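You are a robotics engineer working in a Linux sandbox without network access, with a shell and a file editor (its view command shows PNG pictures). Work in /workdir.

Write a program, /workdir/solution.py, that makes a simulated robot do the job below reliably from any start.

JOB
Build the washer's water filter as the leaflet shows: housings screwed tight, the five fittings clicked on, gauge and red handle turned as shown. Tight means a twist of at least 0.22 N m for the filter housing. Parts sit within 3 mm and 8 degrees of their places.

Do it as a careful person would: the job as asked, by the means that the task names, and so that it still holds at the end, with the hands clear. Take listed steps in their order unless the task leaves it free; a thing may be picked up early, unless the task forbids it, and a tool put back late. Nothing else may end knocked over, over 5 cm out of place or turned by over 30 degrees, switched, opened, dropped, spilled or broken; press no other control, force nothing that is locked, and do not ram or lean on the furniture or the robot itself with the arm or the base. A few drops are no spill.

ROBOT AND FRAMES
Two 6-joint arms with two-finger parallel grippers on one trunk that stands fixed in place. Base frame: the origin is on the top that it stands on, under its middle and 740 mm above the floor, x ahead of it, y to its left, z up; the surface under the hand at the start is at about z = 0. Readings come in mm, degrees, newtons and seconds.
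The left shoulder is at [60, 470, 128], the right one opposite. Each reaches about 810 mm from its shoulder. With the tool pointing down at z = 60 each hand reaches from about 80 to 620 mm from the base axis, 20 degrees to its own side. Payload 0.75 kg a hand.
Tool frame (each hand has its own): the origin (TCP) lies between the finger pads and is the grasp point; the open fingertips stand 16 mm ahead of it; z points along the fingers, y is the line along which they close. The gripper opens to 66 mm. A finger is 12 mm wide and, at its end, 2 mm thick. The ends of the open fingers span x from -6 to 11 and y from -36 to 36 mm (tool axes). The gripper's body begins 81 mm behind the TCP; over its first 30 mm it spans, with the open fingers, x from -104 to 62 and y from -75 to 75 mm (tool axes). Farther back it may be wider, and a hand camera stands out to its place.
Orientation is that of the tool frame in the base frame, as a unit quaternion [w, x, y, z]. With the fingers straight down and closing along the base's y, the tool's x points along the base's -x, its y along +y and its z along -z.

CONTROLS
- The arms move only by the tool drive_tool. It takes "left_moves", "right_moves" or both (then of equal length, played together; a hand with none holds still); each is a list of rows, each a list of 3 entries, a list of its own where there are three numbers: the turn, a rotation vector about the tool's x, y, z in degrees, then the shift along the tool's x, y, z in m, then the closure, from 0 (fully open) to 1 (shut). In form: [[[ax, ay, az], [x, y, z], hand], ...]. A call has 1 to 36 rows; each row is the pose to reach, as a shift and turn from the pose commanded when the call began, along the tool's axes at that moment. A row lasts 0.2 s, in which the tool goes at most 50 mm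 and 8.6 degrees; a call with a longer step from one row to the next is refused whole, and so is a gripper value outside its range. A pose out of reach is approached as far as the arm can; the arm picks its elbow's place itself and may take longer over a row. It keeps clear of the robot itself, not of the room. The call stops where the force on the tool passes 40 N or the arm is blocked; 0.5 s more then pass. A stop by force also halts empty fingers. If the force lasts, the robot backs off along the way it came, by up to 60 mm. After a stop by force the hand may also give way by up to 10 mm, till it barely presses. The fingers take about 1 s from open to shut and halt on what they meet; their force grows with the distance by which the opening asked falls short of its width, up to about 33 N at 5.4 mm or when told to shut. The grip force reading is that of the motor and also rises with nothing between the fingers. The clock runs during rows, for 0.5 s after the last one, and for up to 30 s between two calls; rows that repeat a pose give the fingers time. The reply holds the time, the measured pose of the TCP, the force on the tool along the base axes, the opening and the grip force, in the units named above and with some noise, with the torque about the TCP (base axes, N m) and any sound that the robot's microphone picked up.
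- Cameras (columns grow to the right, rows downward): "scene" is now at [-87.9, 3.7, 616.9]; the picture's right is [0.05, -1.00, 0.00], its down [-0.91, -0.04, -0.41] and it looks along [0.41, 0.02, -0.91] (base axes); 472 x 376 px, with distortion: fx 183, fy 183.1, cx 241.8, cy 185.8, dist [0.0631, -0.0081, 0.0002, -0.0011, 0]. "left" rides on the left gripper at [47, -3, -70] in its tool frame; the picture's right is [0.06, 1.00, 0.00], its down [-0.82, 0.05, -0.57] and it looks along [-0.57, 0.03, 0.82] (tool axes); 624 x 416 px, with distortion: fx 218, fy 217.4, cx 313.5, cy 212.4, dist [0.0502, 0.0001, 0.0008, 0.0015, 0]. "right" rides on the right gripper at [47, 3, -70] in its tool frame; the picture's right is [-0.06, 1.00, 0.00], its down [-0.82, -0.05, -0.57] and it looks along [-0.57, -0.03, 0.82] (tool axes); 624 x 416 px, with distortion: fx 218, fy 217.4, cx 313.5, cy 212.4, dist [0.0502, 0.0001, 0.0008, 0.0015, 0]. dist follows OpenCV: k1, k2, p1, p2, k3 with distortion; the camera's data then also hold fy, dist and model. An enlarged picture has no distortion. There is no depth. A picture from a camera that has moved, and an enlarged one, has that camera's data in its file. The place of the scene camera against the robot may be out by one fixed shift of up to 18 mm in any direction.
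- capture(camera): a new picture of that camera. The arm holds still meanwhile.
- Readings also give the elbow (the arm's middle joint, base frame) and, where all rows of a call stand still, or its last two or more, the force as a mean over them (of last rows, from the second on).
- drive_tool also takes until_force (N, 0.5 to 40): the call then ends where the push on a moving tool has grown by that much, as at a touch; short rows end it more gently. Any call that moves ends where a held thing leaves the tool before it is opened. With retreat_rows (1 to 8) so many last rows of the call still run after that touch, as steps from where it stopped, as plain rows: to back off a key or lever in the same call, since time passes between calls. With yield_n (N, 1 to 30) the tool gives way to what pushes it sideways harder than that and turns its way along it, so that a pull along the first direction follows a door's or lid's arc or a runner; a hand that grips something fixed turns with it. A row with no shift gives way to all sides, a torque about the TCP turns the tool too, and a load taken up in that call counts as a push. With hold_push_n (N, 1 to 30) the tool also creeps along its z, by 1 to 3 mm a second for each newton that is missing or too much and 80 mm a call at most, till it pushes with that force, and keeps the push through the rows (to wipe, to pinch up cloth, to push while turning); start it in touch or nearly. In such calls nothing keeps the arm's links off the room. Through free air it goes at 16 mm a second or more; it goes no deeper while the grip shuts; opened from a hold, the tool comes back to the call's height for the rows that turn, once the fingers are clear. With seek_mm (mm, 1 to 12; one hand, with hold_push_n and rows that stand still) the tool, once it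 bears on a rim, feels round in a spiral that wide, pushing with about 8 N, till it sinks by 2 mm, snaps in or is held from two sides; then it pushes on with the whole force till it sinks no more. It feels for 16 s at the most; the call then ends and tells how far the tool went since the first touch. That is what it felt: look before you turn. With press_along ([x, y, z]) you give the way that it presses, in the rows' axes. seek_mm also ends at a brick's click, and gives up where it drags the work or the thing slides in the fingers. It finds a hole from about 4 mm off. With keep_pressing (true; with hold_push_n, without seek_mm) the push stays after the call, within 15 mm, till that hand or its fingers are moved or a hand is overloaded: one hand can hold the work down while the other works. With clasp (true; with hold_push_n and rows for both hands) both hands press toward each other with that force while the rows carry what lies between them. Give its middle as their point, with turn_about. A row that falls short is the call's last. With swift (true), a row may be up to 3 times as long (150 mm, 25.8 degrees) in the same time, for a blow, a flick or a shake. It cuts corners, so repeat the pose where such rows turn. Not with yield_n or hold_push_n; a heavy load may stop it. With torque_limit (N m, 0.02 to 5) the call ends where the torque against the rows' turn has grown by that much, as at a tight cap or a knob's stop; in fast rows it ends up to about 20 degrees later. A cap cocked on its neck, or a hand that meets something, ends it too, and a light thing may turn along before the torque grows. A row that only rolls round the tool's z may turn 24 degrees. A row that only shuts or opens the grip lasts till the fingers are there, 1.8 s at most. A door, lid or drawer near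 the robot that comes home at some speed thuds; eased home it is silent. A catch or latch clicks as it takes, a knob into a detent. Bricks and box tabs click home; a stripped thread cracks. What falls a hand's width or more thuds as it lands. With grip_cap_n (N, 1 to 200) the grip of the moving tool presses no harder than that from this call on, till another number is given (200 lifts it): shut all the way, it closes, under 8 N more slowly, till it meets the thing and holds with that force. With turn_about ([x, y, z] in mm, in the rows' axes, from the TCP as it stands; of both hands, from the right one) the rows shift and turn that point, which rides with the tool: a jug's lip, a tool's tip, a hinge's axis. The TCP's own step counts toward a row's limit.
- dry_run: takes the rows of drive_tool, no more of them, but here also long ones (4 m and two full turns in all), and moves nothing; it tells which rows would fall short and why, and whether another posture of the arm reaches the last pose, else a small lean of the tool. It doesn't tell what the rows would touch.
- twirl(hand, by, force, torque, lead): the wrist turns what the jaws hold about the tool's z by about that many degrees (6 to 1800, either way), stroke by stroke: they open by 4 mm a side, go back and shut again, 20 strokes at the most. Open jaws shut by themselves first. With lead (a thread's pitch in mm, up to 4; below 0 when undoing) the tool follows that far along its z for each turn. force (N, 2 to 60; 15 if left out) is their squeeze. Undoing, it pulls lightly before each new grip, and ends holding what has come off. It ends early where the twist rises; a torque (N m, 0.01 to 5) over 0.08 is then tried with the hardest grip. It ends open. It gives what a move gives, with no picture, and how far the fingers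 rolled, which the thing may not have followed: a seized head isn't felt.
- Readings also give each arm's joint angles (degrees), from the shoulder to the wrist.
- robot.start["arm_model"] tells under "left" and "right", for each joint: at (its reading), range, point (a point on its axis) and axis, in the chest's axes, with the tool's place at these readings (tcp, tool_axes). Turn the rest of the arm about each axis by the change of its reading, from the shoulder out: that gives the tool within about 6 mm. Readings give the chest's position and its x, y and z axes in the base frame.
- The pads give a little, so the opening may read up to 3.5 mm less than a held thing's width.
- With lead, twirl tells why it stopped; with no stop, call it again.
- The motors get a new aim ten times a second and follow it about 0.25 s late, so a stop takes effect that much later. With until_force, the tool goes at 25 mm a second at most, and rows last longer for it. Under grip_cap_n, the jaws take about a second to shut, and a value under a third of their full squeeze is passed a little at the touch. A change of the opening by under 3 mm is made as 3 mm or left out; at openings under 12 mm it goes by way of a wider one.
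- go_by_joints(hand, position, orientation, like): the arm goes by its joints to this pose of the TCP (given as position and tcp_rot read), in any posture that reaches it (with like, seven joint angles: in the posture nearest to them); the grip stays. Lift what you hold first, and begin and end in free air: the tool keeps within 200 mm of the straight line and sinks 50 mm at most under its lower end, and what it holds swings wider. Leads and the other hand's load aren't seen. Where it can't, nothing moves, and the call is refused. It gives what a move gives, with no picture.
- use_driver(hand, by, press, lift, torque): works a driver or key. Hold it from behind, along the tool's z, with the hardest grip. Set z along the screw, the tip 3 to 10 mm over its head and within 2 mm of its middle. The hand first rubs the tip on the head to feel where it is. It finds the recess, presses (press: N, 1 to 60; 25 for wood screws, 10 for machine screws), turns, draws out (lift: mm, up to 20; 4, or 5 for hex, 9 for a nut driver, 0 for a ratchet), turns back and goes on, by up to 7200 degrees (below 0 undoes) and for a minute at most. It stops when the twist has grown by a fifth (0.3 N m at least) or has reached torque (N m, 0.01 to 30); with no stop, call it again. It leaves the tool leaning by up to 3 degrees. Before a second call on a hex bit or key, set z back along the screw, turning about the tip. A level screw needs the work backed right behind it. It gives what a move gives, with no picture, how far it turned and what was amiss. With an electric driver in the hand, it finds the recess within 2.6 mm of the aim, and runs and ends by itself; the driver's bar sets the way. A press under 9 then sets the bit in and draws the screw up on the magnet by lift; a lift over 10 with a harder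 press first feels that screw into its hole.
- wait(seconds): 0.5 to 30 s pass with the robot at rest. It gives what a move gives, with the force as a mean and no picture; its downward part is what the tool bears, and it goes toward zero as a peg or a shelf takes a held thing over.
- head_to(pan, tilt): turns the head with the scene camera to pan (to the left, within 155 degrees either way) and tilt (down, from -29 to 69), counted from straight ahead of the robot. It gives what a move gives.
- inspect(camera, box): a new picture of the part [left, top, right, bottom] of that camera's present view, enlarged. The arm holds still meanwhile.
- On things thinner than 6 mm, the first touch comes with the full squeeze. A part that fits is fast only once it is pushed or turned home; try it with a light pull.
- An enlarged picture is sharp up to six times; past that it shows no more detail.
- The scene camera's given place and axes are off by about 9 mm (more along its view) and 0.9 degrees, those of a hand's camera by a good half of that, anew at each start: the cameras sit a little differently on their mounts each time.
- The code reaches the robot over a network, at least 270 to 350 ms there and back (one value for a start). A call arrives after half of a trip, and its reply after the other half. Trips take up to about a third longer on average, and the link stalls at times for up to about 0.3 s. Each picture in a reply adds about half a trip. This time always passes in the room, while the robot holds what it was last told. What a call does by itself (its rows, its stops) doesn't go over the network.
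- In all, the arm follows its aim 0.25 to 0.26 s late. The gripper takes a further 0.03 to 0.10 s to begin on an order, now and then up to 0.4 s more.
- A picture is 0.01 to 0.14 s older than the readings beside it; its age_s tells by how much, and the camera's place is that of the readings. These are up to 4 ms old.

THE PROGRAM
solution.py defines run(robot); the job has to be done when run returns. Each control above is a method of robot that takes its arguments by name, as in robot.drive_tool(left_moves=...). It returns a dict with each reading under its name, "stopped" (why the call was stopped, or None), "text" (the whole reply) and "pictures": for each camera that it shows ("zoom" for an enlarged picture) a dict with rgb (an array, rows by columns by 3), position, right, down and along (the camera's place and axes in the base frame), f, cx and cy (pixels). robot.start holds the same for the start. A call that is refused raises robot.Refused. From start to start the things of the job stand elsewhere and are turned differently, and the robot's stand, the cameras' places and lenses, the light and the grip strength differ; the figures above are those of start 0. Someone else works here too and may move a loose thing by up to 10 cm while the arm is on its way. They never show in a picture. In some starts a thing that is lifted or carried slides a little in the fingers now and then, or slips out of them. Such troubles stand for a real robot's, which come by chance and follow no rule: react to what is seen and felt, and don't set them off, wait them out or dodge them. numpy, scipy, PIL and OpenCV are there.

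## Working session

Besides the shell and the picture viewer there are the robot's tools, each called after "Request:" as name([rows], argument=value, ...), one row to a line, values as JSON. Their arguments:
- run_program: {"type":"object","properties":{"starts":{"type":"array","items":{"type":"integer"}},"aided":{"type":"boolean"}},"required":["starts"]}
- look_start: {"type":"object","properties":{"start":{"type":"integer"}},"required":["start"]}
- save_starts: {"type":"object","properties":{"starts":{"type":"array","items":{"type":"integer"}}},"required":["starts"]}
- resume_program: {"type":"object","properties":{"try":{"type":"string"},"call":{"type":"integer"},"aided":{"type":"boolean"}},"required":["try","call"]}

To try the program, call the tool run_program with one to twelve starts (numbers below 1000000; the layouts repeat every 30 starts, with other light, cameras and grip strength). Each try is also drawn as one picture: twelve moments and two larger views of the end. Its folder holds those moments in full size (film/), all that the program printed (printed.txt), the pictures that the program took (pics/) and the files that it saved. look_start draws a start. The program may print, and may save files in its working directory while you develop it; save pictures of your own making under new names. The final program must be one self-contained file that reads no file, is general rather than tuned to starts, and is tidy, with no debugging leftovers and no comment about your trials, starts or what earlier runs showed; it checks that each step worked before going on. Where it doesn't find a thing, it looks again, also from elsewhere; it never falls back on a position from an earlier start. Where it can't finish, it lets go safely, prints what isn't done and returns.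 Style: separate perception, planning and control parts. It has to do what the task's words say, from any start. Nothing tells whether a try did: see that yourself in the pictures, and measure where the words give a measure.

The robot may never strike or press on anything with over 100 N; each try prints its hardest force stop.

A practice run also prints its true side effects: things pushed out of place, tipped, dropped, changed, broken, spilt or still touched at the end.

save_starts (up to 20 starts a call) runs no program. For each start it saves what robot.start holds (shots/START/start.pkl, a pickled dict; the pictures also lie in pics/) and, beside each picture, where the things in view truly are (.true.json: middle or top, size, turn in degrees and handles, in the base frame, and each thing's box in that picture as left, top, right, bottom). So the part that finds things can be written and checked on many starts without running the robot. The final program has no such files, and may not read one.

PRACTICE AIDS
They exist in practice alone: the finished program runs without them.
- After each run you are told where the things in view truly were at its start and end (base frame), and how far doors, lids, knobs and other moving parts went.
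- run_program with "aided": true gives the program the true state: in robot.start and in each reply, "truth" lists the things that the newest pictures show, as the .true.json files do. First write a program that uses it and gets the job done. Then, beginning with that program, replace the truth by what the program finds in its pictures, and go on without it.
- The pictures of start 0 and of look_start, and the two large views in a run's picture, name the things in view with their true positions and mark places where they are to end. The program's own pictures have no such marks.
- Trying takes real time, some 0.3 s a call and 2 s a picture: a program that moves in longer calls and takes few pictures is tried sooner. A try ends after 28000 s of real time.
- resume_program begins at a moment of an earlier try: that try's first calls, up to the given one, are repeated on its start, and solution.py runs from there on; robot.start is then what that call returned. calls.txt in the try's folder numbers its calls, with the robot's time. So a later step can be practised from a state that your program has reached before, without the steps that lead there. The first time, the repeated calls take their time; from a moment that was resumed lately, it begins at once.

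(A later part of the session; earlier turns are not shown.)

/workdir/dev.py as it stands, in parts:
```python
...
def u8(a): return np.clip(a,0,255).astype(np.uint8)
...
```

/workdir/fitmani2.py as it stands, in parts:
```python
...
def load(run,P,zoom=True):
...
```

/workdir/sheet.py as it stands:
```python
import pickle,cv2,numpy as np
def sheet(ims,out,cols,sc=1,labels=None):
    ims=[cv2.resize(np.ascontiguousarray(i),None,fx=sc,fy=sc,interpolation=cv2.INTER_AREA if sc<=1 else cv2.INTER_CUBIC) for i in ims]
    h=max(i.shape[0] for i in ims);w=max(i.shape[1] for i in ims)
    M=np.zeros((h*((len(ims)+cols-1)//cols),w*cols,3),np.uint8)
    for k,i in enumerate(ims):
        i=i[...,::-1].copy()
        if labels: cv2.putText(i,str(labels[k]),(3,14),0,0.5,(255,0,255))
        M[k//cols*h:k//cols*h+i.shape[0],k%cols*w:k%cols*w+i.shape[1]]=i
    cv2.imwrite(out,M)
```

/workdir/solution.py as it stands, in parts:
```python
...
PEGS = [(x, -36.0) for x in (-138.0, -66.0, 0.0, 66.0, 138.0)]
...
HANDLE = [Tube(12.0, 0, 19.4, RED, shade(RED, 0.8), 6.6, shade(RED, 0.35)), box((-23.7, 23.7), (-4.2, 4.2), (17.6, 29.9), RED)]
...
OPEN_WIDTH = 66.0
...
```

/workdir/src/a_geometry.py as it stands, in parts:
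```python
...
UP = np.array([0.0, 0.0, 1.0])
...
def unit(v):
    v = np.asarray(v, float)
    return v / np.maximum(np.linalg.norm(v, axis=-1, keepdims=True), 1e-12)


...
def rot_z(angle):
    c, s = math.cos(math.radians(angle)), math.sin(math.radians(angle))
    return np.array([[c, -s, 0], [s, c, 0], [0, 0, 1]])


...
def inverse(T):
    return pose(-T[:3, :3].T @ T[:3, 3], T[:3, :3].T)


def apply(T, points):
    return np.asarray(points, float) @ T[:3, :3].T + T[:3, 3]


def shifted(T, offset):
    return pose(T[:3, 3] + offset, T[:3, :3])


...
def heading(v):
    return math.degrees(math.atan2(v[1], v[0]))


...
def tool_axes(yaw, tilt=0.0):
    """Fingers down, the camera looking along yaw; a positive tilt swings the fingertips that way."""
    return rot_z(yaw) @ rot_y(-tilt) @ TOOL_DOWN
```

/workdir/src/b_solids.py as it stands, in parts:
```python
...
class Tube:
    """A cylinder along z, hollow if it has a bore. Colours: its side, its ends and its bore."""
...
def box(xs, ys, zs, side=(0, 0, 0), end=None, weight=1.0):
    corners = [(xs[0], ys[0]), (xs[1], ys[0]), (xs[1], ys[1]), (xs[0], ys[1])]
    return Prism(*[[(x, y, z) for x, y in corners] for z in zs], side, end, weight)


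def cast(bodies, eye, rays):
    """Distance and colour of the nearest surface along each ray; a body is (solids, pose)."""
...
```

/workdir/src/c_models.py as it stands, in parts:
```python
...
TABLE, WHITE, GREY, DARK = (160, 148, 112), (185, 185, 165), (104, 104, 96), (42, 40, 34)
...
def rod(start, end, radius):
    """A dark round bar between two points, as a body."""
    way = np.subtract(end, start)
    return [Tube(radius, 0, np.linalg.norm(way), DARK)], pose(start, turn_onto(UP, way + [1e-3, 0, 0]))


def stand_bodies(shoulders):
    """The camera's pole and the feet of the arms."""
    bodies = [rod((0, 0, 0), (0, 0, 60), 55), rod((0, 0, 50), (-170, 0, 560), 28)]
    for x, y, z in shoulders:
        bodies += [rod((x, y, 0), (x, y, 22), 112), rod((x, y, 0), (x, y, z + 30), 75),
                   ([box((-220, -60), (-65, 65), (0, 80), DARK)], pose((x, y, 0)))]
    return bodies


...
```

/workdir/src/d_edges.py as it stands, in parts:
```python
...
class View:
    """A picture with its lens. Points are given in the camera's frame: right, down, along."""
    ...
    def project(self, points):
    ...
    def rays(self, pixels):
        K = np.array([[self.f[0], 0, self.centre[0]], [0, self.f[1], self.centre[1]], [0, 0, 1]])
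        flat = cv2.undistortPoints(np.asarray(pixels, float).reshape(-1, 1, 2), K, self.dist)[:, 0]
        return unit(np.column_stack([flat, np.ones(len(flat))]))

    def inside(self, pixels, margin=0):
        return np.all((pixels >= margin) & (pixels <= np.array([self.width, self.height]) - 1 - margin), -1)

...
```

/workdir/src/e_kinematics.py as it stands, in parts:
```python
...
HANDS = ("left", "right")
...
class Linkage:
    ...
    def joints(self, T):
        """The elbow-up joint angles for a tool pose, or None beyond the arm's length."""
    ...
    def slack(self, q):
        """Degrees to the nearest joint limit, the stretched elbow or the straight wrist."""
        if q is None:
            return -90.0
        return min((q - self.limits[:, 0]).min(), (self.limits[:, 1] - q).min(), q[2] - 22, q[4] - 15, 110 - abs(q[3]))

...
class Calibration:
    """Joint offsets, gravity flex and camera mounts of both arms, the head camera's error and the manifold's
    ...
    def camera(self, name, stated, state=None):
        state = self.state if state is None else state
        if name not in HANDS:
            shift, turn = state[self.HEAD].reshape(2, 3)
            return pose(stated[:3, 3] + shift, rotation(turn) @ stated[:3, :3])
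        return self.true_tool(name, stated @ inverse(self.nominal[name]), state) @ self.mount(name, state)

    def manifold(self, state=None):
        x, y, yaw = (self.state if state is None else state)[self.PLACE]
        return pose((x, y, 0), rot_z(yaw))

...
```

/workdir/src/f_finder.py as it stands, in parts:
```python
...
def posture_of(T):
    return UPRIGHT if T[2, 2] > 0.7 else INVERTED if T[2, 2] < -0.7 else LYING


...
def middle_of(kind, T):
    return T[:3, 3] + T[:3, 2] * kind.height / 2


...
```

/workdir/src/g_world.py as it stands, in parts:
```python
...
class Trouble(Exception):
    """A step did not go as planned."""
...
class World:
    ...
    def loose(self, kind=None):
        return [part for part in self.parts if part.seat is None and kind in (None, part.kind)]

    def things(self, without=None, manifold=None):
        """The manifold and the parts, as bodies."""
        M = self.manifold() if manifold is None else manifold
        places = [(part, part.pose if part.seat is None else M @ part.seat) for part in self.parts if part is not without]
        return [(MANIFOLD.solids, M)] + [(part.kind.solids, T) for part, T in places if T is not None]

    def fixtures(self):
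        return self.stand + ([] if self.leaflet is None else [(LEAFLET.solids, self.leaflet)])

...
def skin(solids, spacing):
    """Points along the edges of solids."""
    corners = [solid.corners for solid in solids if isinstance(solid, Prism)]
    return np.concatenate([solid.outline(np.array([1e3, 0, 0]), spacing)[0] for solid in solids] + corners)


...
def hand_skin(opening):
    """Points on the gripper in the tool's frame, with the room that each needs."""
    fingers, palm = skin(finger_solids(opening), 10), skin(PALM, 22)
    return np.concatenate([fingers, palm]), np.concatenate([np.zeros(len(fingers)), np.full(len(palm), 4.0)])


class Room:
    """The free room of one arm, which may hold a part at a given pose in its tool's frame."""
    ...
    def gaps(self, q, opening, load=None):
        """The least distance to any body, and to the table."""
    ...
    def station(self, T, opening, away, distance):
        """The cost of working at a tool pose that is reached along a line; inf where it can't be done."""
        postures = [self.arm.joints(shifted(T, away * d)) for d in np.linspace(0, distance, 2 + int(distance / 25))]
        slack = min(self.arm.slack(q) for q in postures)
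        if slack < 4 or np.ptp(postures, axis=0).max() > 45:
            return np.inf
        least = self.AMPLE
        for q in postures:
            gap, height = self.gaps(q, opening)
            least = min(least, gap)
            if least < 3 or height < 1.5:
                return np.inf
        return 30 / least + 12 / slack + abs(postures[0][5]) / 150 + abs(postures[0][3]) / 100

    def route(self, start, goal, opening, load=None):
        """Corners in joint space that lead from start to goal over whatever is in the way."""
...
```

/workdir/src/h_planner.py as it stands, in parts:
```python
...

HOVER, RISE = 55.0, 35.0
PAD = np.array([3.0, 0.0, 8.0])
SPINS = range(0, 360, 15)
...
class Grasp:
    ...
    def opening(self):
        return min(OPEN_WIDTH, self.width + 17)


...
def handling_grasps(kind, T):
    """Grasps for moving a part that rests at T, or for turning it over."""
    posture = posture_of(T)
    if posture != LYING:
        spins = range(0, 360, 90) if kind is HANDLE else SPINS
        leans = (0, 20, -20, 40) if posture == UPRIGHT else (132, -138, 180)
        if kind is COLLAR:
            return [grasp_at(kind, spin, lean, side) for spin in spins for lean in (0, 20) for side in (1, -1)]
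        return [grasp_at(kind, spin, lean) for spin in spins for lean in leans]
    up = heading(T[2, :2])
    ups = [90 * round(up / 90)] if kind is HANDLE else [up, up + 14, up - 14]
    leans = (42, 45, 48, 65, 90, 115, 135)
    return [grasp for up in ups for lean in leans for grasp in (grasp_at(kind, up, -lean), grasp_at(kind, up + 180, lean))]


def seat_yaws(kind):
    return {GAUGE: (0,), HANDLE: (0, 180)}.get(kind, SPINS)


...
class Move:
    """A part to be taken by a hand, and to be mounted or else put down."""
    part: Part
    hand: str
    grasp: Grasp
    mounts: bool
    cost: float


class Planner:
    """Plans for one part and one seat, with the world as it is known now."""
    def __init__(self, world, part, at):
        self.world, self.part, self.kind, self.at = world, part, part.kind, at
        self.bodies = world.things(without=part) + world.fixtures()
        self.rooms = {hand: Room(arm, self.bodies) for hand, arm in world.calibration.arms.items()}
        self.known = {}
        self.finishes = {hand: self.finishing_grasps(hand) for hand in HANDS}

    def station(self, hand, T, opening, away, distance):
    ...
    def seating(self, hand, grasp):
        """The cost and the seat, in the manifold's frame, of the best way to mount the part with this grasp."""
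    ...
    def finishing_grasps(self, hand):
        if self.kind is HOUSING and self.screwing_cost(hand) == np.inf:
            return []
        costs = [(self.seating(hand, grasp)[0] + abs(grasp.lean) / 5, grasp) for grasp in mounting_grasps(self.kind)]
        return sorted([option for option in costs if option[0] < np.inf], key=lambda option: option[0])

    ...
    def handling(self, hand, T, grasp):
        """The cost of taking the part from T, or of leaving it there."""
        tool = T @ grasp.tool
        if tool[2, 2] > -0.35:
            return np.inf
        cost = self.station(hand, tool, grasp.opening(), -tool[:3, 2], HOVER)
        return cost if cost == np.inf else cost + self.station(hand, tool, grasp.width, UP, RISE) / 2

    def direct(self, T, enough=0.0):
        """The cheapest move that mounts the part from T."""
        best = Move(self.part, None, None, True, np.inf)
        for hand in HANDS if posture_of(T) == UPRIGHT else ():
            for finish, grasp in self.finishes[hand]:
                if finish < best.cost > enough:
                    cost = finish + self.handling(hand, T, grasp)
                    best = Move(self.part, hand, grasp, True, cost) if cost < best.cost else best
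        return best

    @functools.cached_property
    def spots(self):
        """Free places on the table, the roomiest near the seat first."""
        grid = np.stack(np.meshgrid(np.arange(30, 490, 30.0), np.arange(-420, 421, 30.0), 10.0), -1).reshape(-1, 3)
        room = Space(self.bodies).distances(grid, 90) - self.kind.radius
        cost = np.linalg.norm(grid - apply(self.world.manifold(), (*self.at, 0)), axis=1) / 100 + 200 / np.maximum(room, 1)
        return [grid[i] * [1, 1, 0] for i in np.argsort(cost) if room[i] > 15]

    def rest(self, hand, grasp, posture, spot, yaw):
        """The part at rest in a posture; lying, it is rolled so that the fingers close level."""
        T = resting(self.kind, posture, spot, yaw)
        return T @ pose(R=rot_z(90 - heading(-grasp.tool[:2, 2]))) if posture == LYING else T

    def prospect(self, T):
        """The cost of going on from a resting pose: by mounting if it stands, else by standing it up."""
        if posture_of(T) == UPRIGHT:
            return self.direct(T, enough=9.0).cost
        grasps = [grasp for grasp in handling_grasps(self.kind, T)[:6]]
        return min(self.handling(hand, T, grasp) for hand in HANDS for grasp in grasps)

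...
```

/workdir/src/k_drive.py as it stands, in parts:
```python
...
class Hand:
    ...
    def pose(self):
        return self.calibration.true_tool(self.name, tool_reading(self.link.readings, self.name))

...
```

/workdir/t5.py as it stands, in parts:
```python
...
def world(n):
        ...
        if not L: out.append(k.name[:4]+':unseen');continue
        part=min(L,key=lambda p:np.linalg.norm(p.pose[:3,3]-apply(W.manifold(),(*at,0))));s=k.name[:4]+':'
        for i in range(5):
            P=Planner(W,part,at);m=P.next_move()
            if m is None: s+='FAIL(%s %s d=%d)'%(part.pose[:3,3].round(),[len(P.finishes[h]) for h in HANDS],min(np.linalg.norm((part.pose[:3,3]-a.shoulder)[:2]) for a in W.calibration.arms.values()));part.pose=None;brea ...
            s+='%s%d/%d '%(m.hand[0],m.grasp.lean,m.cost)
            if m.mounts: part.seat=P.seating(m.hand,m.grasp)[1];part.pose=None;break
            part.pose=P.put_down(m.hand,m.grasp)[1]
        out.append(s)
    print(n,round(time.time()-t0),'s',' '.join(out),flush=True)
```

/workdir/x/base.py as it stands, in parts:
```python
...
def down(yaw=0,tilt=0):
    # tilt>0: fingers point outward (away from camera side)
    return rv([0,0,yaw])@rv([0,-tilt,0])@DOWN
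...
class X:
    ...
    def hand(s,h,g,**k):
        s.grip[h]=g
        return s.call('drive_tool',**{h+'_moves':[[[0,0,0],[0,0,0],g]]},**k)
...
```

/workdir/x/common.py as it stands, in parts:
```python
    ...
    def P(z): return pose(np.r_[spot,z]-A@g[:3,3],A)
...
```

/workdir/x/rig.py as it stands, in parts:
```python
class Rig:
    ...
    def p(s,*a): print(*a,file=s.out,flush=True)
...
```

```bash
cd /workdir && (python3 t5.py 3 4 5 6 7 8 9 10 11 > /tmp/a.txt & python3 t5.py 12 13 14 15 16 17 18 19 > /tmp/b.txt; wait; cat /tmp/a.txt /tmp/b.txt | sed -E 's/(inle|valv|blee|pres|outl|coll|sedi|carb|resi|hous):[lr]0\/[0-9] //g; s/  +/ /g')
```

```text
3 7 s inle:l90/8 r-42/17 l0/4 valv:r90/11 r48/12 l0/4 blee:r0/11 l0/5 outl:r48/11 r0/4 carb:l20/8 l0/3 hous:l-65/15 l0/4 hous:l48/11 l0/4 hous:l45/12 l0/4 
4 9 s inle:r-65/12 r-42/16 l0/5 valv:r90/11 r48/12 r0/4 outl:r-115/8 r-42/12 r0/4 sedi:r20/8 l0/3 hous:l48/12 l0/4 hous:l-65/12 r0/4 hous:l42/12 r0/4 
5 6 s inle:l65/11 l48/13 l0/4 valv:FAIL([419. -18. 12.] [2, 0] d=577) outl:r48/13 r0/4 sedi:r-20/9 l0/3 carb:r20/8 l0/3 hous:l65/13 l0/4 hous:l45/12 l0/4 hous:l-65/13 r0/4 
6 9 s inle:r90/13 l-42/13 l0/4 valv:r90/11 l-48/12 l0/4 outl:r48/12 r0/4 coll:l0/14 r0/7 sedi:r0/11 hous:l45/12 l0/4 hous:l-65/14 r0/4 hous:l45/12 r0/4 
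7 7 s inle:r48/16 l0/4 valv:r135/18 l-42/12 l0/4 outl:r-115/13 r-42/14 r0/4 coll:l0/13 r0/6 sedi:r20/8 l0/3 hous:r-90/12 r-48/15 l0/4 hous:l-65/24 r15/7 hous:l-48/13 r0/4 
8 5 s inle:r115/19 l-42/13 l0/4 valv:FAIL([398. -17. 12.] [2, 2] d=564) outl:r48/13 r0/4 coll:l0/14 r0/6 hous:l-65/15 l0/5 hous:l65/14 r0/4 hous:l45/12 r0/4 
9 9 s inle:r-65/14 r-42/16 l0/4 valv:r-115/16 r-48/15 r0/4 outl:r90/9 r48/12 r0/4 coll:l0/14 r0/6 coll:l0/13 r0/6 sedi:r-20/8 l0/3 hous:l-65/15 l0/6 hous:l-65/17 r0/4 hous:l45/12 r0/4 
10 8 s inle:r-42/15 r0/4 valv:r-115/11 r-42/13 r0/3 outl:r90/12 r-42/22 l0/8 resi:r20/9 l0/3 hous:l-65/15 r15/7 hous:l45/13 l0/4 hous:l-65/10 l0/4 
11 9 s inle:l90/9 l48/12 l0/4 valv:r-90/12 r-48/18 r0/7 outl:r65/9 r48/12 r0/4 coll:l0/14 r0/7 sedi:r-20/9 l0/3 hous:l-65/11 l0/4 hous:r-65/14 r0/6 hous:l-65/14 r0/4 
12 10 s inle:r-42/17 r0/6 valv:r65/16 l-48/14 l0/4 outl:r90/11 r48/12 r0/4 coll:l0/13 r0/7 hous:r115/10 l-65/15 l15/7 hous:l45/14 r0/4 hous:l45/12 r0/4 
13 6 s inle:FAIL([ 176. -315. 12.] [24, 0] d=193) valv:r48/12 r0/5 blee:r-20/14 r0/4 outl:r48/11 r0/4 l0/3 hous:r-65/14 l0/5 hous:l45/19 r0/6 hous:l45/11 r0/4 
14 7 s inle:r65/13 l-42/16 l0/4 valv:r90/11 l-48/14 l0/4 outl:r-42/13 r0/4 coll:l0/13 r0/6 sedi:r-20/10 l0/3 hous:l-48/13 l0/5 hous:l45/13 r0/6 hous:l45/13 r0/4 
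15 8 s inle:l90/9 l48/12 l0/4 valv:r-90/12 r48/13 l0/4 blee:r0/10 l0/4 outl:FAIL([ 64. -65. 12.] [24, 24] d=404) sedi:r-20/9 l0/3 carb:r20/8 l0/3 hous:l45/13 l0/4 hous:l45/11 l0/4 hous:l90/10 r-45/15 l0/4 
16 8 s inle:r65/8 r48/12 r0/4 valv:r-45/13 r0/4 outl:r115/13 l-42/13 l0/4 sedi:l20/8 r0/3 hous:l65/14 r0/4 hous:l90/9 r-65/12 r0/4 hous:l42/12 l0/4 
17 6 s inle:r-42/15 l0/4 valv:r-48/13 r0/4 outl:l115/12 r48/14 r0/4 coll:l0/13 r0/6 l0/3 hous:l-65/12 l0/4 hous:r-65/14 r0/6 hous:l45/13 r0/4 
18 8 s inle:r-42/19 l0/4 valv:r-45/13 r0/4 outl:r90/10 r48/13 r0/4 sedi:r0/10 l0/3 l0/3 resi:l20/10 l0/3 hous:l48/11 l0/4 hous:l45/11 l0/4 hous:l45/12 l0/4 
19 8 s inle:r-42/23 l0/4 valv:r115/17 l48/17 l0/4 outl:r-42/12 r0/4 coll:l0/14 r0/7 sedi:r-20/9 l0/3 hous:l115/10 r-45/16 l0/6 hous:l-90/10 l-65/14 r0/4 hous:l45/12 r0/4 
```

```bash
cd /workdir && cat > t6.py <<'E'
from t5 import *
for n,k,at in((1,HANDLE,PEGS[1]),(5,HANDLE,PEGS[1]),(8,HANDLE,PEGS[1]),(13,INLET,PEGS[0]),(15,OUTLET,PEGS[4])):
    W=world(n);part=W.loose(k)[0];P=Planner(W,part,at);T=part.pose
    print(n,k.name,middle_of(k,T),'axis',round(heading(T[:3,2])),'near',[(p.kind.name[:4],(middle_of(p.kind,p.pose)-middle_of(k,T))[:2].round().tolist()) for p in W.parts if p is not part and p.pose is not None and np.linalg.norm((p.pose-T)[:2,3])<125],'mani',apply(inverse(W.manifold()),T[:3,3]).round(),'leaf',apply(inverse(W.leaflet),T[:3,3]).round())
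    for h in HANDS:
        R=P.rooms[h];o=[]
        for g in handling_grasps(k,T)[:14]:
            U=T@g.tool;q=[R.arm.joints(shifted(U,-U[:3,2]*d)) for d in(0,55)]+[R.arm.joints(shifted(U,UP*35))];s=[R.arm.slack(x) for x in q]
            if s[0]>-90: o.append('%d: sl %s gap %.0f/%.0f'%(g.lean,np.round(s).astype(int).tolist(),*R.gaps(q[0],g.opening())))
        print('  ',h,' | '.join(o))
E
python3 t6.py
```

```text
1 valve handle [ 456.02 -189.96   12.  ] axis -118 near [('sedi', [-68.0, -3.0])] mani [136. 265.  12.] leaf [ 332. -133.   12.]
   left 
   right -42: sl [13, 16, 13] gap -15/2 | 42: sl [13, 16, 13] gap -15/-10 | -45: sl [11, 15, 12] gap -14/2 | 45: sl [11, 15, 12] gap -15/-1 | -48: sl [10, 14, 12] gap -12/2 | 48: sl [10, 14, 12] gap -16/3 | -65: sl [18, 25, 24] gap -11/2 | 65: sl [18, 24, 23] gap -11/3 | -90: sl [38, 42, 41] gap -11/4 | 90: sl [22, 22, 22] gap -16/4 | -115: sl [16, -90, 18] gap -9/3 | 115: sl [18, 2, 18] gap 23/2
5 valve handle [404.05 -18.    12.  ] axis -180 near [('inle', [-19.0, 71.0]), ('coll', [63.0, -44.0]), ('resi', [-16.0, -82.0])] mani [ 48. 149.  12.] leaf [ -34. -253.   12.]
   left -42: sl [24, 30, 28] gap -18/2 | 42: sl [24, 30, 28] gap -20/-10 | -45: sl [25, 31, 28] gap -13/2 | 45: sl [24, 30, 28] gap -17/-1 | -48: sl [25, 31, 28] gap -8/2 | 48: sl [25, 31, 28] gap -15/3 | -65: sl [23, 28, 25] gap -5/2 | 65: sl [23, 29, 26] gap -4/3 | -90: sl [4, -90, -90] gap -5/4 | 90: sl [9, -90, -1] gap -5/4
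   right -42: sl [30, 36, 34] gap -18/2 | 42: sl [30, 36, 34] gap -20/-10 | -45: sl [31, 37, 34] gap -13/2 | 45: sl [30, 37, 34] gap -17/-1 | -48: sl [31, 37, 34] gap -8/2 | 48: sl [31, 37, 34] gap -15/3 | -65: sl [30, 36, 32] gap -5/2 | 65: sl [30, 36, 33] gap -4/3 | -90: sl [20, 21, 21] gap -5/4 | 90: sl [21, 23, 22] gap -5/4
8 valve handle [386.04  -8.03  12.  ] axis 141 near [('coll', [40.0, 87.0]), ('resi', [9.0, -98.0])] mani [-59. 121.  12.] leaf [  32. -274.   12.]
   left -42: sl [2, 4, 3] gap -18/2 | 42: sl [2, 4, 3] gap -20/-10 | -45: sl [2, 4, 5] gap -13/2 | 45: sl [2, 4, 4] gap -17/-1 | -48: sl [4, 6, 7] gap -10/2 | 48: sl [3, 6, 7] gap -15/3 | -65: sl [25, 29, 30] gap -5/2 | 65: sl [24, 24, 22] gap -6/3 | -90: sl [17, 14, 18] gap 2/4 | 90: sl [12, 12, 12] gap 1/4
   right -42: sl [2, -90, 3] gap -18/2 | 42: sl [1, -90, 2] gap -20/-10 | -45: sl [4, -90, 6] gap -13/2 | 45: sl [3, -90, 5] gap -17/-1 | -48: sl [6, -90, 8] gap -10/2 | 48: sl [5, -90, 7] gap -15/3 | -65: sl [14, 8, 15] gap -5/2 | 65: sl [13, 7, 15] gap -6/3 | -90: sl [19, 20, 21] gap 2/4 | 90: sl [19, 19, 20] gap 1/4 | -115: sl [18, 19, 19] gap -16/3 | 115: sl [18, 19, 20] gap -12/2 | -135: sl [12, 11, 14] gap -16/-1 | 135: sl [12, 12, 15] gap -15/2
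13 inlet coupling [ 196.9  -312.01   12.5 ] axis 8 near [('blee', [82.0, -71.0]), ('sedi', [30.0, -75.0]), ('carb', [31.0, 76.0]), ('resi', [94.0, -11.0])] mani [318. -69.  12.] leaf [ 129. -495.   12.]
   left 
   right -42: sl [10, 11, 12] gap -24/3 | 42: sl [44, 33, 38] gap -28/-9 | -45: sl [10, 11, 12] gap -19/3 | 45: sl [46, 36, 40] gap -23/-1 | -48: sl [11, 12, 13] gap -15/3 | 48: sl [48, 38, 42] gap -18/4 | -65: sl [17, 18, 19] gap -16/3 | 65: sl [43, 50, 45] gap -13/3 | -90: sl [30, 35, 33] gap -5/5 | 90: sl [30, 36, 34] gap -5/5 | -115: sl [18, 22, 22] gap 11/3 | 115: sl [19, 23, 22] gap 15/3 | -135: sl [13, 17, 16] gap -6/-1 | 135: sl [14, 17, 16] gap -4/3
15 outlet coupling [ 79.93 -51.07  12.5 ] axis 42 near [('blee', [82.0, -58.0])] mani [ 158. -193.   12.] leaf [ 283. -484.   12.]
   left -42: sl [33, 38, 35] gap 2/3 | 42: sl [33, 38, 35] gap -18/-9 | -45: sl [32, 37, 34] gap 1/3 | 45: sl [32, 37, 34] gap -17/-1 | -48: sl [31, 37, 34] gap 1/3 | 48: sl [31, 36, 34] gap -16/4 | -65: sl [35, 42, 40] gap -4/3 | 65: sl [35, 41, 39] gap -2/3 | -90: sl [29, 32, 31] gap -6/4 | 90: sl [29, 33, 32] gap -6/5 | -115: sl [8, -90, 3] gap -7/3 | 115: sl [10, -90, 7] gap -6/3
   right -42: sl [21, 9, 17] gap 2/3 | 42: sl [21, 9, 17] gap -18/-9 | -45: sl [24, 13, 20] gap 1/3 | 45: sl [23, 12, 20] gap -17/-1 | -48: sl [26, 16, 23] gap 1/3 | 48: sl [25, 16, 23] gap -16/4 | -65: sl [29, 30, 30] gap -4/3 | 65: sl [36, 34, 39] gap -2/3 | -90: sl [41, 41, 41] gap -6/4 | 90: sl [42, 51, 47] gap -6/4 | -115: sl [23, 32, 29] gap -5/3 | 115: sl [24, 32, 29] gap -6/3 | -135: sl [27, 34, 30] gap -6/-1 | 135: sl [27, 33, 30] gap -6/3
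```

```bash
cd /workdir && python3 - <<'E'
s=open('/workdir/src/h_planner.py').read()
s=s.replace("HOVER, RISE = 55.0, 35.0\n","")
s=s.replace("leans = (42, 45, 48, 65, 90, 115, 135)","leans = (42, 45, 48, 55, 65, 78, 90, 102, 115, 135)")
s=s.replace("return min(OPEN_WIDTH, self.width + 17)","return min(OPEN_WIDTH, self.width + 16)")
s=s.replace('''def seat_yaws''','''def approach(kind, T, grasp):
    """The direction and the distance from a grasp to where the open fingers hover clear of the part."""
    tool = T @ grasp.tool
    top = apply(T, np.concatenate([solid.corners for solid in kind.solids]))[:, 2].max()
    depth = min(top, middle_of(kind, T)[2] + max(kind.radius, kind.height / 2)) - apply(tool, (0, 0, FINGERTIP))[2]
    return unit(UP - tool[2, 1] * tool[:3, 1]), float(np.clip(round(depth + 22), 40, 62))


def seat_yaws''')
s=s.replace('''        if tool[2, 2] > -0.35:
            return np.inf
        cost = self.station(hand, tool, grasp.opening(), -tool[:3, 2], HOVER)
        return cost if cost == np.inf else cost + self.station(hand, tool, grasp.width, UP, RISE) / 2
''','''        return np.inf if tool[2, 2] > -0.35 else self.station(hand, tool, grasp.opening(), *approach(self.kind, T, grasp))
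''')
a=s.index("    def prospect(");s=s[:a]+'''    def suits(self, grasp, posture):
        """Whether the gripper stays above the table when it leaves the part in this posture."""
        tool = self.rest(grasp, posture, np.zeros(3), 0) @ grasp.tool
        points, radii = hand_skin(round(grasp.opening()))
        return tool[2, 2] < -0.35 and (apply(tool, points)[:, 2] - radii).min() > 1.5

    def prospect(self, T):
        """The cost of going on from a resting pose: by mounting if it stands, else by standing it up."""
        if posture_of(T) == UPRIGHT:
            return self.direct(T, enough=9.0).cost
        grasps = [grasp for grasp in handling_grasps(self.kind, T)[:10] if self.suits(grasp, UPRIGHT)]
        return min((self.handling(hand, T, grasp) for hand in HANDS for grasp in grasps), default=np.inf)

    def put_down(self, hand, grasp, posture, aside=None):
        """The cost and the pose of the best place to leave the part: for the next move, or aside from a point."""

        def within(spot, name, reach):
            return 170 < np.linalg.norm((spot - self.rooms[name].arm.shoulder)[:2]) < reach

        options = []
        for spot in self.spots if self.suits(grasp, posture) else []:
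            if aside is not None:
                fitting = within(spot, hand, 520) and np.linalg.norm((spot - aside)[:2]) > 170
            else:
                fitting = posture == LYING or any(self.finishes[name] and within(spot, name, 575) for name in HANDS)
            if fitting and within(spot, hand, 700) and len(options) < 5:
                rests = [self.rest(grasp, posture, spot, yaw) for yaw in range(0, 360, 30)]
                for cost, i in sorted((self.handling(hand, T, grasp), i) for i, T in enumerate(rests))[:3]:
                    if cost < np.inf and aside is None:
                        cost += self.prospect(rests[i])
                    if cost < np.inf:
                        options.append((cost + len(options) / 4, rests[i]))
                        break
        return min(options, key=lambda option: option[0], default=(np.inf, None))

    def shift(self, posture, aside=None):
        """The cheapest move that leaves the part in a posture."""
        takes = [Move(self.part, hand, grasp, self.handling(hand, self.part.pose, grasp), posture, aside)
                 for grasp in handling_grasps(self.kind, self.part.pose) if self.suits(grasp, posture) for hand in HANDS]
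        moves = {}
        for move in sorted(takes, key=lambda move: move.cost):
            style = (move.hand, move.grasp.lean, move.grasp.width)
            if move.cost < np.inf and style not in moves and sum(other.cost < np.inf for other in moves.values()) < 4:
                moves[style] = replace(move, cost=move.cost + self.put_down(move.hand, move.grasp, posture, aside)[0])
        return min(moves.values(), key=lambda move: move.cost, default=NO_MOVE)

    def next_move(self):
        move = self.direct(self.part.pose)
        if move.cost > 12:
            staging = self.shift(UPRIGHT)
            move = staging if staging.cost < move.cost else move
        if move.cost > 24 and posture_of(self.part.pose) != UPRIGHT:
            turning = self.shift(LYING)
            move = turning if turning.cost + 10 < move.cost else move
        return move


def plan_move(world, kind, at):
    """The next move towards mounting a part of this kind; a neighbour that is in the way goes first."""
    seat = apply(world.manifold(), (*at, 0))
    parts = [part for part in world.loose(kind) if part.pose is not None]
    parts.sort(key=lambda part: np.linalg.norm(part.pose[:3, 3] - seat) + 1000 * (posture_of(part.pose) != UPRIGHT))
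    for part in parts:
        move = Planner(world, part, at).next_move()
        if move.cost < np.inf:
            return move
    for part in parts:
        here = middle_of(kind, part.pose)
        others = [other for other in world.loose() if other is not part and other.pose is not None]
        gaps = {other: np.linalg.norm((middle_of(other.kind, other.pose) - here)[:2]) - other.kind.height / 3 for other in others}
        for other in sorted(others, key=gaps.get)[:3]:
            move = Planner(world, other, None).shift(posture_of(other.pose), here) if gaps[other] < 120 else NO_MOVE
            if move.cost < np.inf:
                return move
    raise Trouble(f"neither hand can take the {kind.name}")
'''
s=s.replace('''    """A part to be taken by a hand, and to be mounted or else put down."""
    part: Part
    hand: str
    grasp: Grasp
    mounts: bool
    cost: float
''','''    """A part to be taken by a hand. Given a posture, it is put down so, maybe aside from a point; else it is mounted."""
    part: Part
    hand: str
    grasp: Grasp
    cost: float
    posture: str = None
    aside: np.ndarray = None


NO_MOVE = Move(None, None, None, np.inf)
''')
s=s.replace("best = Move(self.part, None, None, True, np.inf)","best = NO_MOVE").replace("Move(self.part, hand, grasp, True, cost)","Move(self.part, hand, grasp, cost)")
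s=s.replace("def rest(self, hand, grasp,","def rest(self, grasp,")
s=s.replace('''        self.finishes = {hand: self.finishing_grasps(hand) for hand in HANDS}
''','''
    @functools.cached_property
    def finishes(self):
        return {hand: self.finishing_grasps(hand) for hand in HANDS}
''')
s=s.replace('''        cost = np.linalg.norm(grid - apply(self.world.manifold(), (*self.at, 0)), axis=1) / 100 + 200 / np.maximum(room, 1)
''','''        seat = apply(self.world.manifold(), (*(self.at or (0, 0)), 0))
        cost = np.linalg.norm(grid - seat, axis=1) / (100 if self.at else 1000) + 200 / np.maximum(room, 1)
''')
s=s.replace('''        return T @ pose(R=rot_z(90 - heading(-grasp.tool[:2, 2]))) if posture == LYING else T
''','''        return T @ pose(R=rot_z(90 - heading(-grasp.tool[:2, 2]))) if posture == LYING else T
''')
open('/workdir/src/h_planner.py','w').write(s)
s=open('/workdir/src/g_world.py').read()
s=s.replace("if least < 3 or height < 1.5:","if least < 4 or height < 1.5:")
open('/workdir/src/g_world.py','w').write(s)
s=open('/workdir/t5.py').read()
a=s.index("        part=min(L");b=s.index("        out.append(s)")
s=s[:a]+'''        s=k.name[:4]+':'
        for i in range(7):
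            try: m=plan_move(W,k,at)
            except Trouble: s+='FAIL';L[0].pose=None;break
            part=m.part;P=Planner(W,part,at if m.aside is None else None)
            s+='%s%s%d/%d '%('' if m.aside is None else 'aside-'+part.kind.name[:4]+'-',m.hand[0],m.grasp.lean,m.cost)
            R=P.rooms[m.hand];A=R.arm;aw,d=approach(part.kind,part.pose,m.grasp);q0=A.joints(shifted(part.pose@m.grasp.tool,aw*d))
            if m.posture is None: seat=P.seating(m.hand,m.grasp)[1];q1=A.joints(shifted(W.manifold()@seat@m.grasp.tool,UP*(k.entry-k.home+12)))
            else: new=P.put_down(m.hand,m.grasp,m.posture,m.aside)[1];aw,d=approach(part.kind,new,m.grasp);q1=A.joints(shifted(new@m.grasp.tool,aw*d))
            try:
                Room(A,W.things()+W.fixtures()).route(A.joints(pose([230,np.sign(A.shoulder[1])*520,300],tool_axes(15))),q0,m.grasp.opening())
                R.route(q0,q1,m.grasp.width,apply(inverse(m.grasp.tool),skin(part.kind.solids,12)))
            except Trouble: s+='NOROUTE '
            if m.posture is None: part.seat=seat;part.pose=None;break
            part.pose=new
'''+s[b:]
open('/workdir/t5.py','w').write(s)
E
(python3 t5.py 0 1 2 3 4 5 6 7 8 9 > /tmp/a.txt & python3 t5.py 10 11 12 13 14 15 16 17 18 19 > /tmp/b.txt; wait; cat /tmp/a.txt /tmp/b.txt | sed -E 's/(inle|valv|blee|pres|outl|coll|sedi|carb|resi|hous):[lr]0\/[0-9] //g; s/  +/ /g; s/ [lr]0\/[0-9] / /g')
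```

```text
0 10 s inle:r-102/8 l48/9 valv:r-90/6 r55/9 outl:r48/9 sedi:r20/6 hous:l-65/13 hous:l-65/10 hous:l45/9 
1 7 s inle:r48/10 valv:r-102/8 l-48/9 outl:r48/8 l0/2 hous:l-65/8 hous:l45/9 hous:l-65/12 
2 8 s inle:r102/8 r55/11 valv:r-48/10 outl:r48/8 r0/5 hous:r-65/11 hous:l-65/14 hous:l65/9 
3 10 s inle:l90/5 l55/9 valv:r90/6 r55/10 l0/4 outl:r48/8 carb:l20/6 hous:l48/11 hous:l55/8 hous:l45/8 
4 10 s inle:r-65/8 r-42/12 valv:r90/6 r55/8 outl:r-115/6 r-42/10 l0/2 hous:l48/8 hous:l-65/9 hous:l48/9 
5 9 s inle:l65/6 l55/8 valv:aside-resi-r0/2 l78/5 l55/8 outl:r55/9 l0/2 hous:l55/9 hous:l45/9 hous:l-65/9 
6 10 s inle:r115/9 l-42/9 valv:r-102/6 r-48/9 outl:r48/8 coll:l0/10 hous:l42/8 hous:l-65/12 hous:l48/9 
7 10 s inle:r48/11 valv:r135/11 l-42/9 outl:r-102/7 r-42/9 r0/5 hous:r-90/6 l65/9 hous:l-65/17 hous:l65/9 
8 8 s inle:r115/12 l55/9 valv:aside-resi-r0/2 r102/8 l48/10 outl:r48/9 coll:l0/10 hous:l-65/11 hous:l65/9 hous:l45/8 
9 9 s inle:r-78/5 l55/10 valv:r102/7 r55/10 outl:r78/5 r48/9 coll:l0/10 r0/5 sedi:r-20/6 hous:l-48/11 hous:l-65/11 hous:l45/9 
10 12 s inle:r55/10 valv:r102/6 r55/8 outl:r102/6 r55/13 resi:r20/6 hous:l65/11 hous:l45/9 hous:l-65/8 
11 10 s inle:l90/5 l55/9 valv:r-102/6 r-45/10 outl:r78/5 r55/9 coll:l0/10 l0/2 hous:l-65/8 hous:r-55/11 hous:l-65/9 
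12 10 s inle:r55/11 valv:r78/9 l-48/10 outl:r90/7 r48/9 coll:l20/10 hous:r115/5 l-65/12 hous:l-65/10 hous:l55/9 
13 9 s inle:r115/9 l-42/10 valv:r-48/9 blee:r-20/10 outl:r48/8 l0/2 hous:r-65/10 hous:l45/15 hous:l45/8 
14 8 s inle:r65/8 l55/9 valv:r102/6 l-48/10 outl:r-42/9 coll:l0/10 sedi:r-20/6 hous:l-55/9 hous:l45/10 hous:l55/9 
15 10 s inle:l90/4 l55/8 valv:r-90/8 r-45/10 outl:FAIL sedi:r-20/6 l0/2 hous:l65/10 hous:l45/8 hous:l102/5 r-55/10 
16 10 s inle:r78/4 r55/9 valv:r-45/9 outl:r-102/7 r-42/9 sedi:r20/6 hous:l65/9 hous:l102/5 r-65/8 hous:l-65/8 
17 8 s inle:r-42/11 valv:r-48/9 outl:r-78/6 r-42/9 r0/5 hous:l-65/8 hous:r-65/10 hous:l48/10 
18 8 s inle:r55/13 valv:r48/9 outl:r90/5 r55/9 l0/2 resi:l20/7 hous:l55/8 hous:l45/8 hous:l45/9 
19 9 s inle:r55/15 valv:r115/10 l-48/10 outl:r-42/9 coll:l0/10 sedi:r-20/6 hous:l115/5 r-45/12 hous:l-90/6 l-65/10 hous:l45/9 
```

```bash
cd /workdir && ls runs/012_start0/pics | head -40 | tr '\n' ' '; python3 - <<'E'
from dev import *
ims=[]
L=pickle.load(open('runs/012_start0/log.pkl','rb'));st=pickle.load(open('shots/0/start.pkl','rb'));C=Calibration(st);C.state=L[60][4]
fs=sorted(glob.glob('runs/012_start0/pics/*.png'))
for f in fs[:60]:
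    if 'scene' in f: continue
    j=json.load(open(f[:-4]+'.json'));j['rgb']=cv2.imread(f)[...,::-1]
    if 'right' not in j or 'position' not in j: continue
    v=View(j);h='left' if 'left' in f else 'right';cam=C.camera(h,v.stated);p=apply(inverse(cam),[0,0,40]);px=v.project(p)
    if p[2]>0 and v.inside(px,30):
        im=u8(v.rgb*1.5).copy()
        for r,z in((55,0),(55,60)):
            a=np.radians(np.arange(0,360,10));P=v.project(apply(inverse(cam),np.c_[r*np.cos(a),r*np.sin(a),0*a+z]))
            for q in P: cv2.circle(im,tuple(int(x) for x in q),0,(255,0,255))
        x,y=px.astype(int);im=cv2.copyMakeBorder(im,100,100,100,100,0)[y:y+200,x:x+200];ims.append(im);print(f,p)
sheet(ims[:6],'v/a.png',3,3)
E
```

```text
000_left.json 000_left.png 000_right.json 000_right.png 000_scene.json 000_scene.png 010_left.json 010_left.png 013_left.json 013_left.png 017_left.json 017_left.png 019_left.json 019_left.png 022_left.json 022_left.png 024_left.json 024_left.png 031_right.json 031_right.png 034_right.json 034_right.png 038_right.json 038_right.png 040_right.json 040_right.png 043_right.json 043_right.png 045_right.json 045_right.png 052_left.json 052_left.png 061_left.json 061_left.png 067_left.json 067_left.png 075_left.json 075_left.png 081_left.json 081_left.png runs/012_start0/pics/010_left.png [-238.58  -14.21  243.21]
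runs/012_start0/pics/013_left.png [ -9.58 130.93 307.24]
runs/012_start0/pics/024_left.png [-180.23   42.56  309.14]
runs/012_start0/pics/031_right.png [236.71 -76.43 216.79]
runs/012_start0/pics/034_right.png [ 22.85 126.31 316.54]
runs/012_start0/pics/043_right.png [ 224.62 -112.27  198.36]
runs/012_start0/pics/045_right.png [181.39  34.86 310.64]
runs/012_start0/pics/229_left.png [-272.99 -134.62  387.54]
runs/012_start0/pics/234_left.png [-280.26 -104.8   391.19]
runs/012_start0/pics/237_left.png [-280.   -102.78  392.54]
runs/012_start0/pics/240_left.png [-278.71 -229.82  403.53]
```

View /workdir/v/a.png

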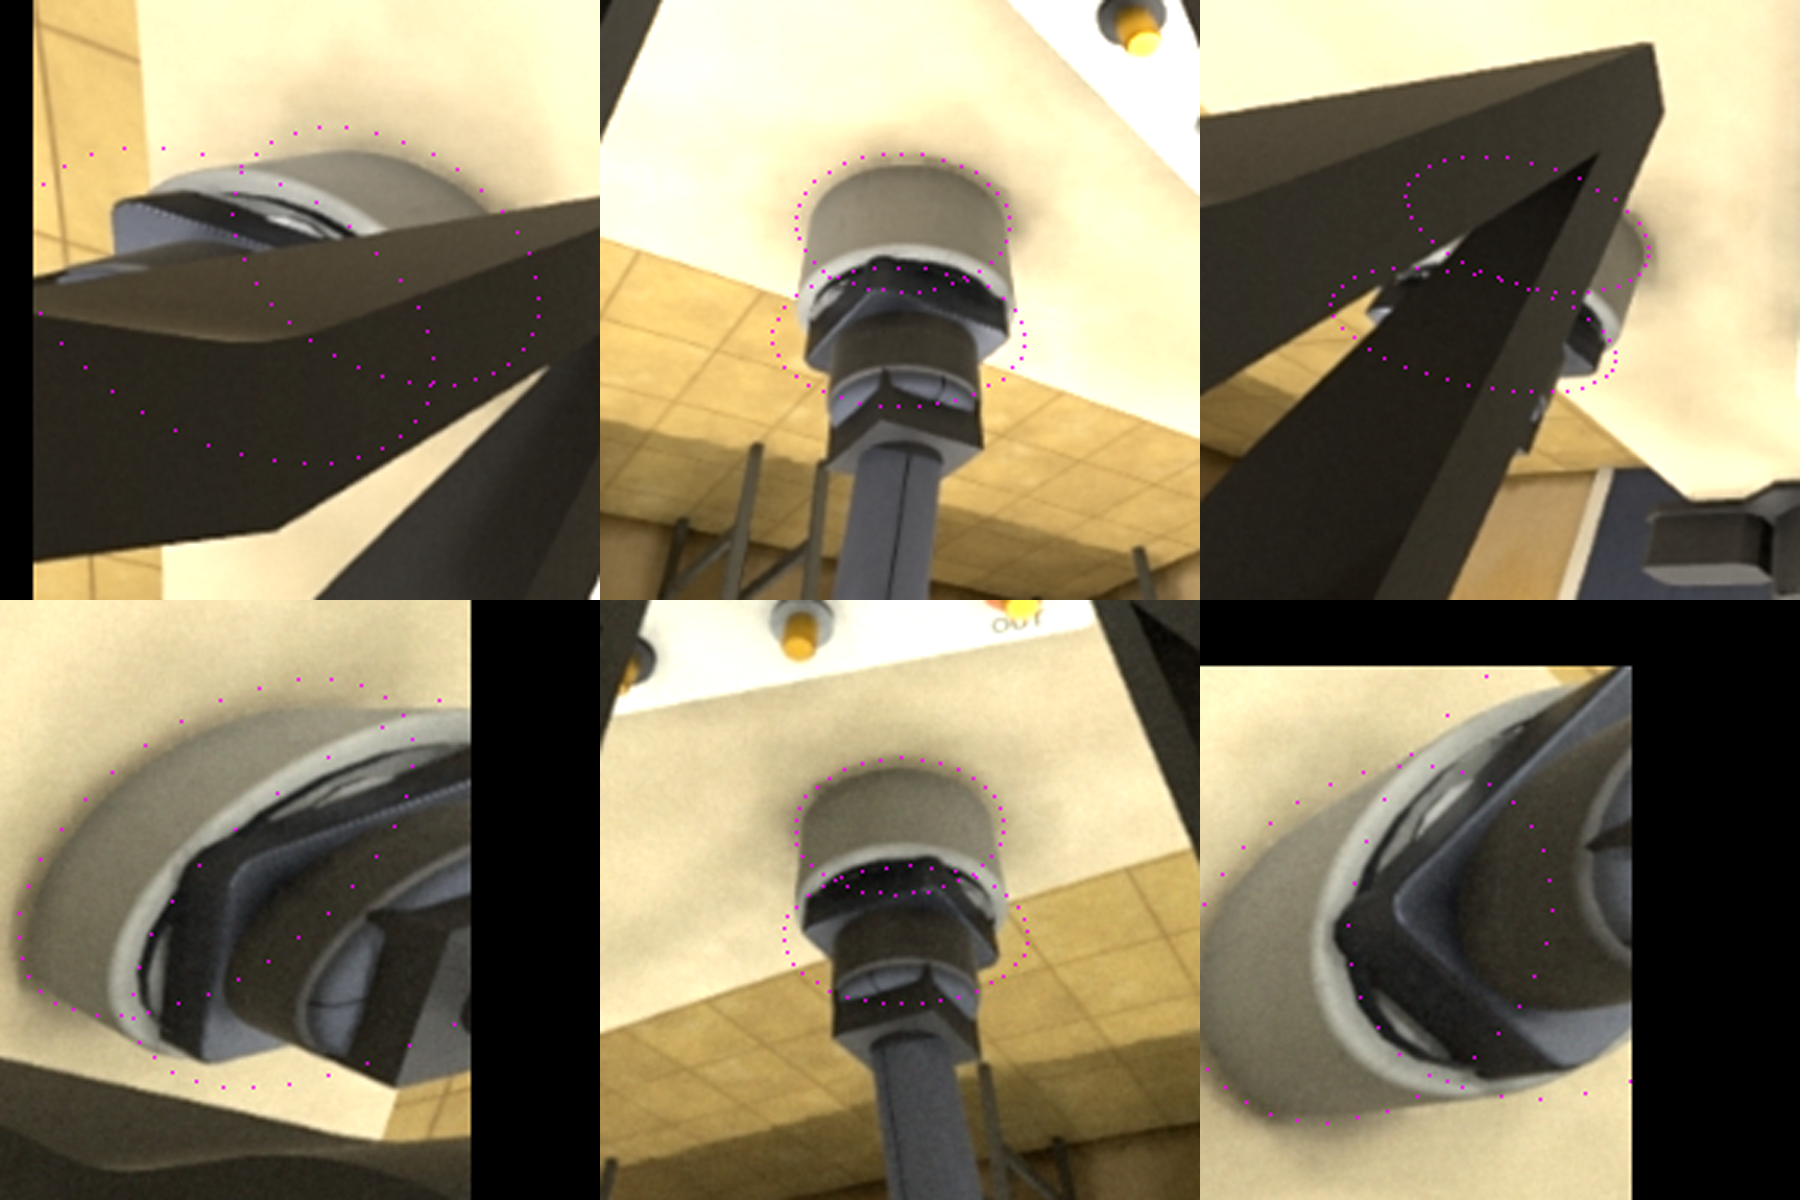

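```bash
cd /workdir && python3 - <<'E'
s=open('/workdir/src/c_models.py').read()
s=s.replace("bodies = [rod((0, 0, 0), (0, 0, 60), 55), rod((0, 0, 50), (-170, 0, 560), 28)]","""foot = [Tube(50, 0, 50, GREY), box((-36, 36), (-36, 36), (50, 64), DARK), Tube(35, 64, 130, DARK)]
    bodies = [(foot, np.eye(4)), rod((0, 0, 125), (-150, 0, 600), 25)]""")
open('/workdir/src/c_models.py','w').write(s)
E
python3 - <<'E'
from dev import *
ims=[]
L=pickle.load(open('runs/012_start0/log.pkl','rb'));st=pickle.load(open('shots/0/start.pkl','rb'));C=Calibration(st);C.state=L[60][4]
B=stand_bodies([a.shoulder for a in C.arms.values()])
for f in ['010_left','013_left','031_right','034_right','045_right','019_left']:
    f='runs/012_start0/pics/'+f+'.png';j=json.load(open(f[:-4]+'.json'));j['rgb']=cv2.imread(f)[...,::-1]
    v=View(j);h='left' if 'left' in f else 'right';cam=C.camera(h,v.stated);im=u8(v.rgb*1.3).copy()
    g=np.stack(np.meshgrid(np.arange(v.width),np.arange(v.height)),-1);d=cast(B,cam[:3,3],v.rays(g)@cam[:3,:3].T)[0].reshape(v.height,v.width)
    m=np.isfinite(d).astype(np.uint8);im[cv2.dilate(m,np.ones((3,3)))>m]=(255,0,255);ims.append(im)
sheet(ims,'v/a.png',3,1)
E
python3 t5.py 15
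```

```text
15 11 s inle:l90/4 l55/8 l0/3  valv:r-90/8 r-45/10 l0/3  blee:l0/6  pres:r0/4  outl:r-42/11 r0/3  coll:l0/5  coll:l0/6  coll:l0/5  sedi:r0/6 l0/2  carb:r0/5 l0/2  resi:r0/3  hous:l65/10 l0/3  hous:l45/8 l0/3  hous:l102/5 r-55/10 l0/4 
```

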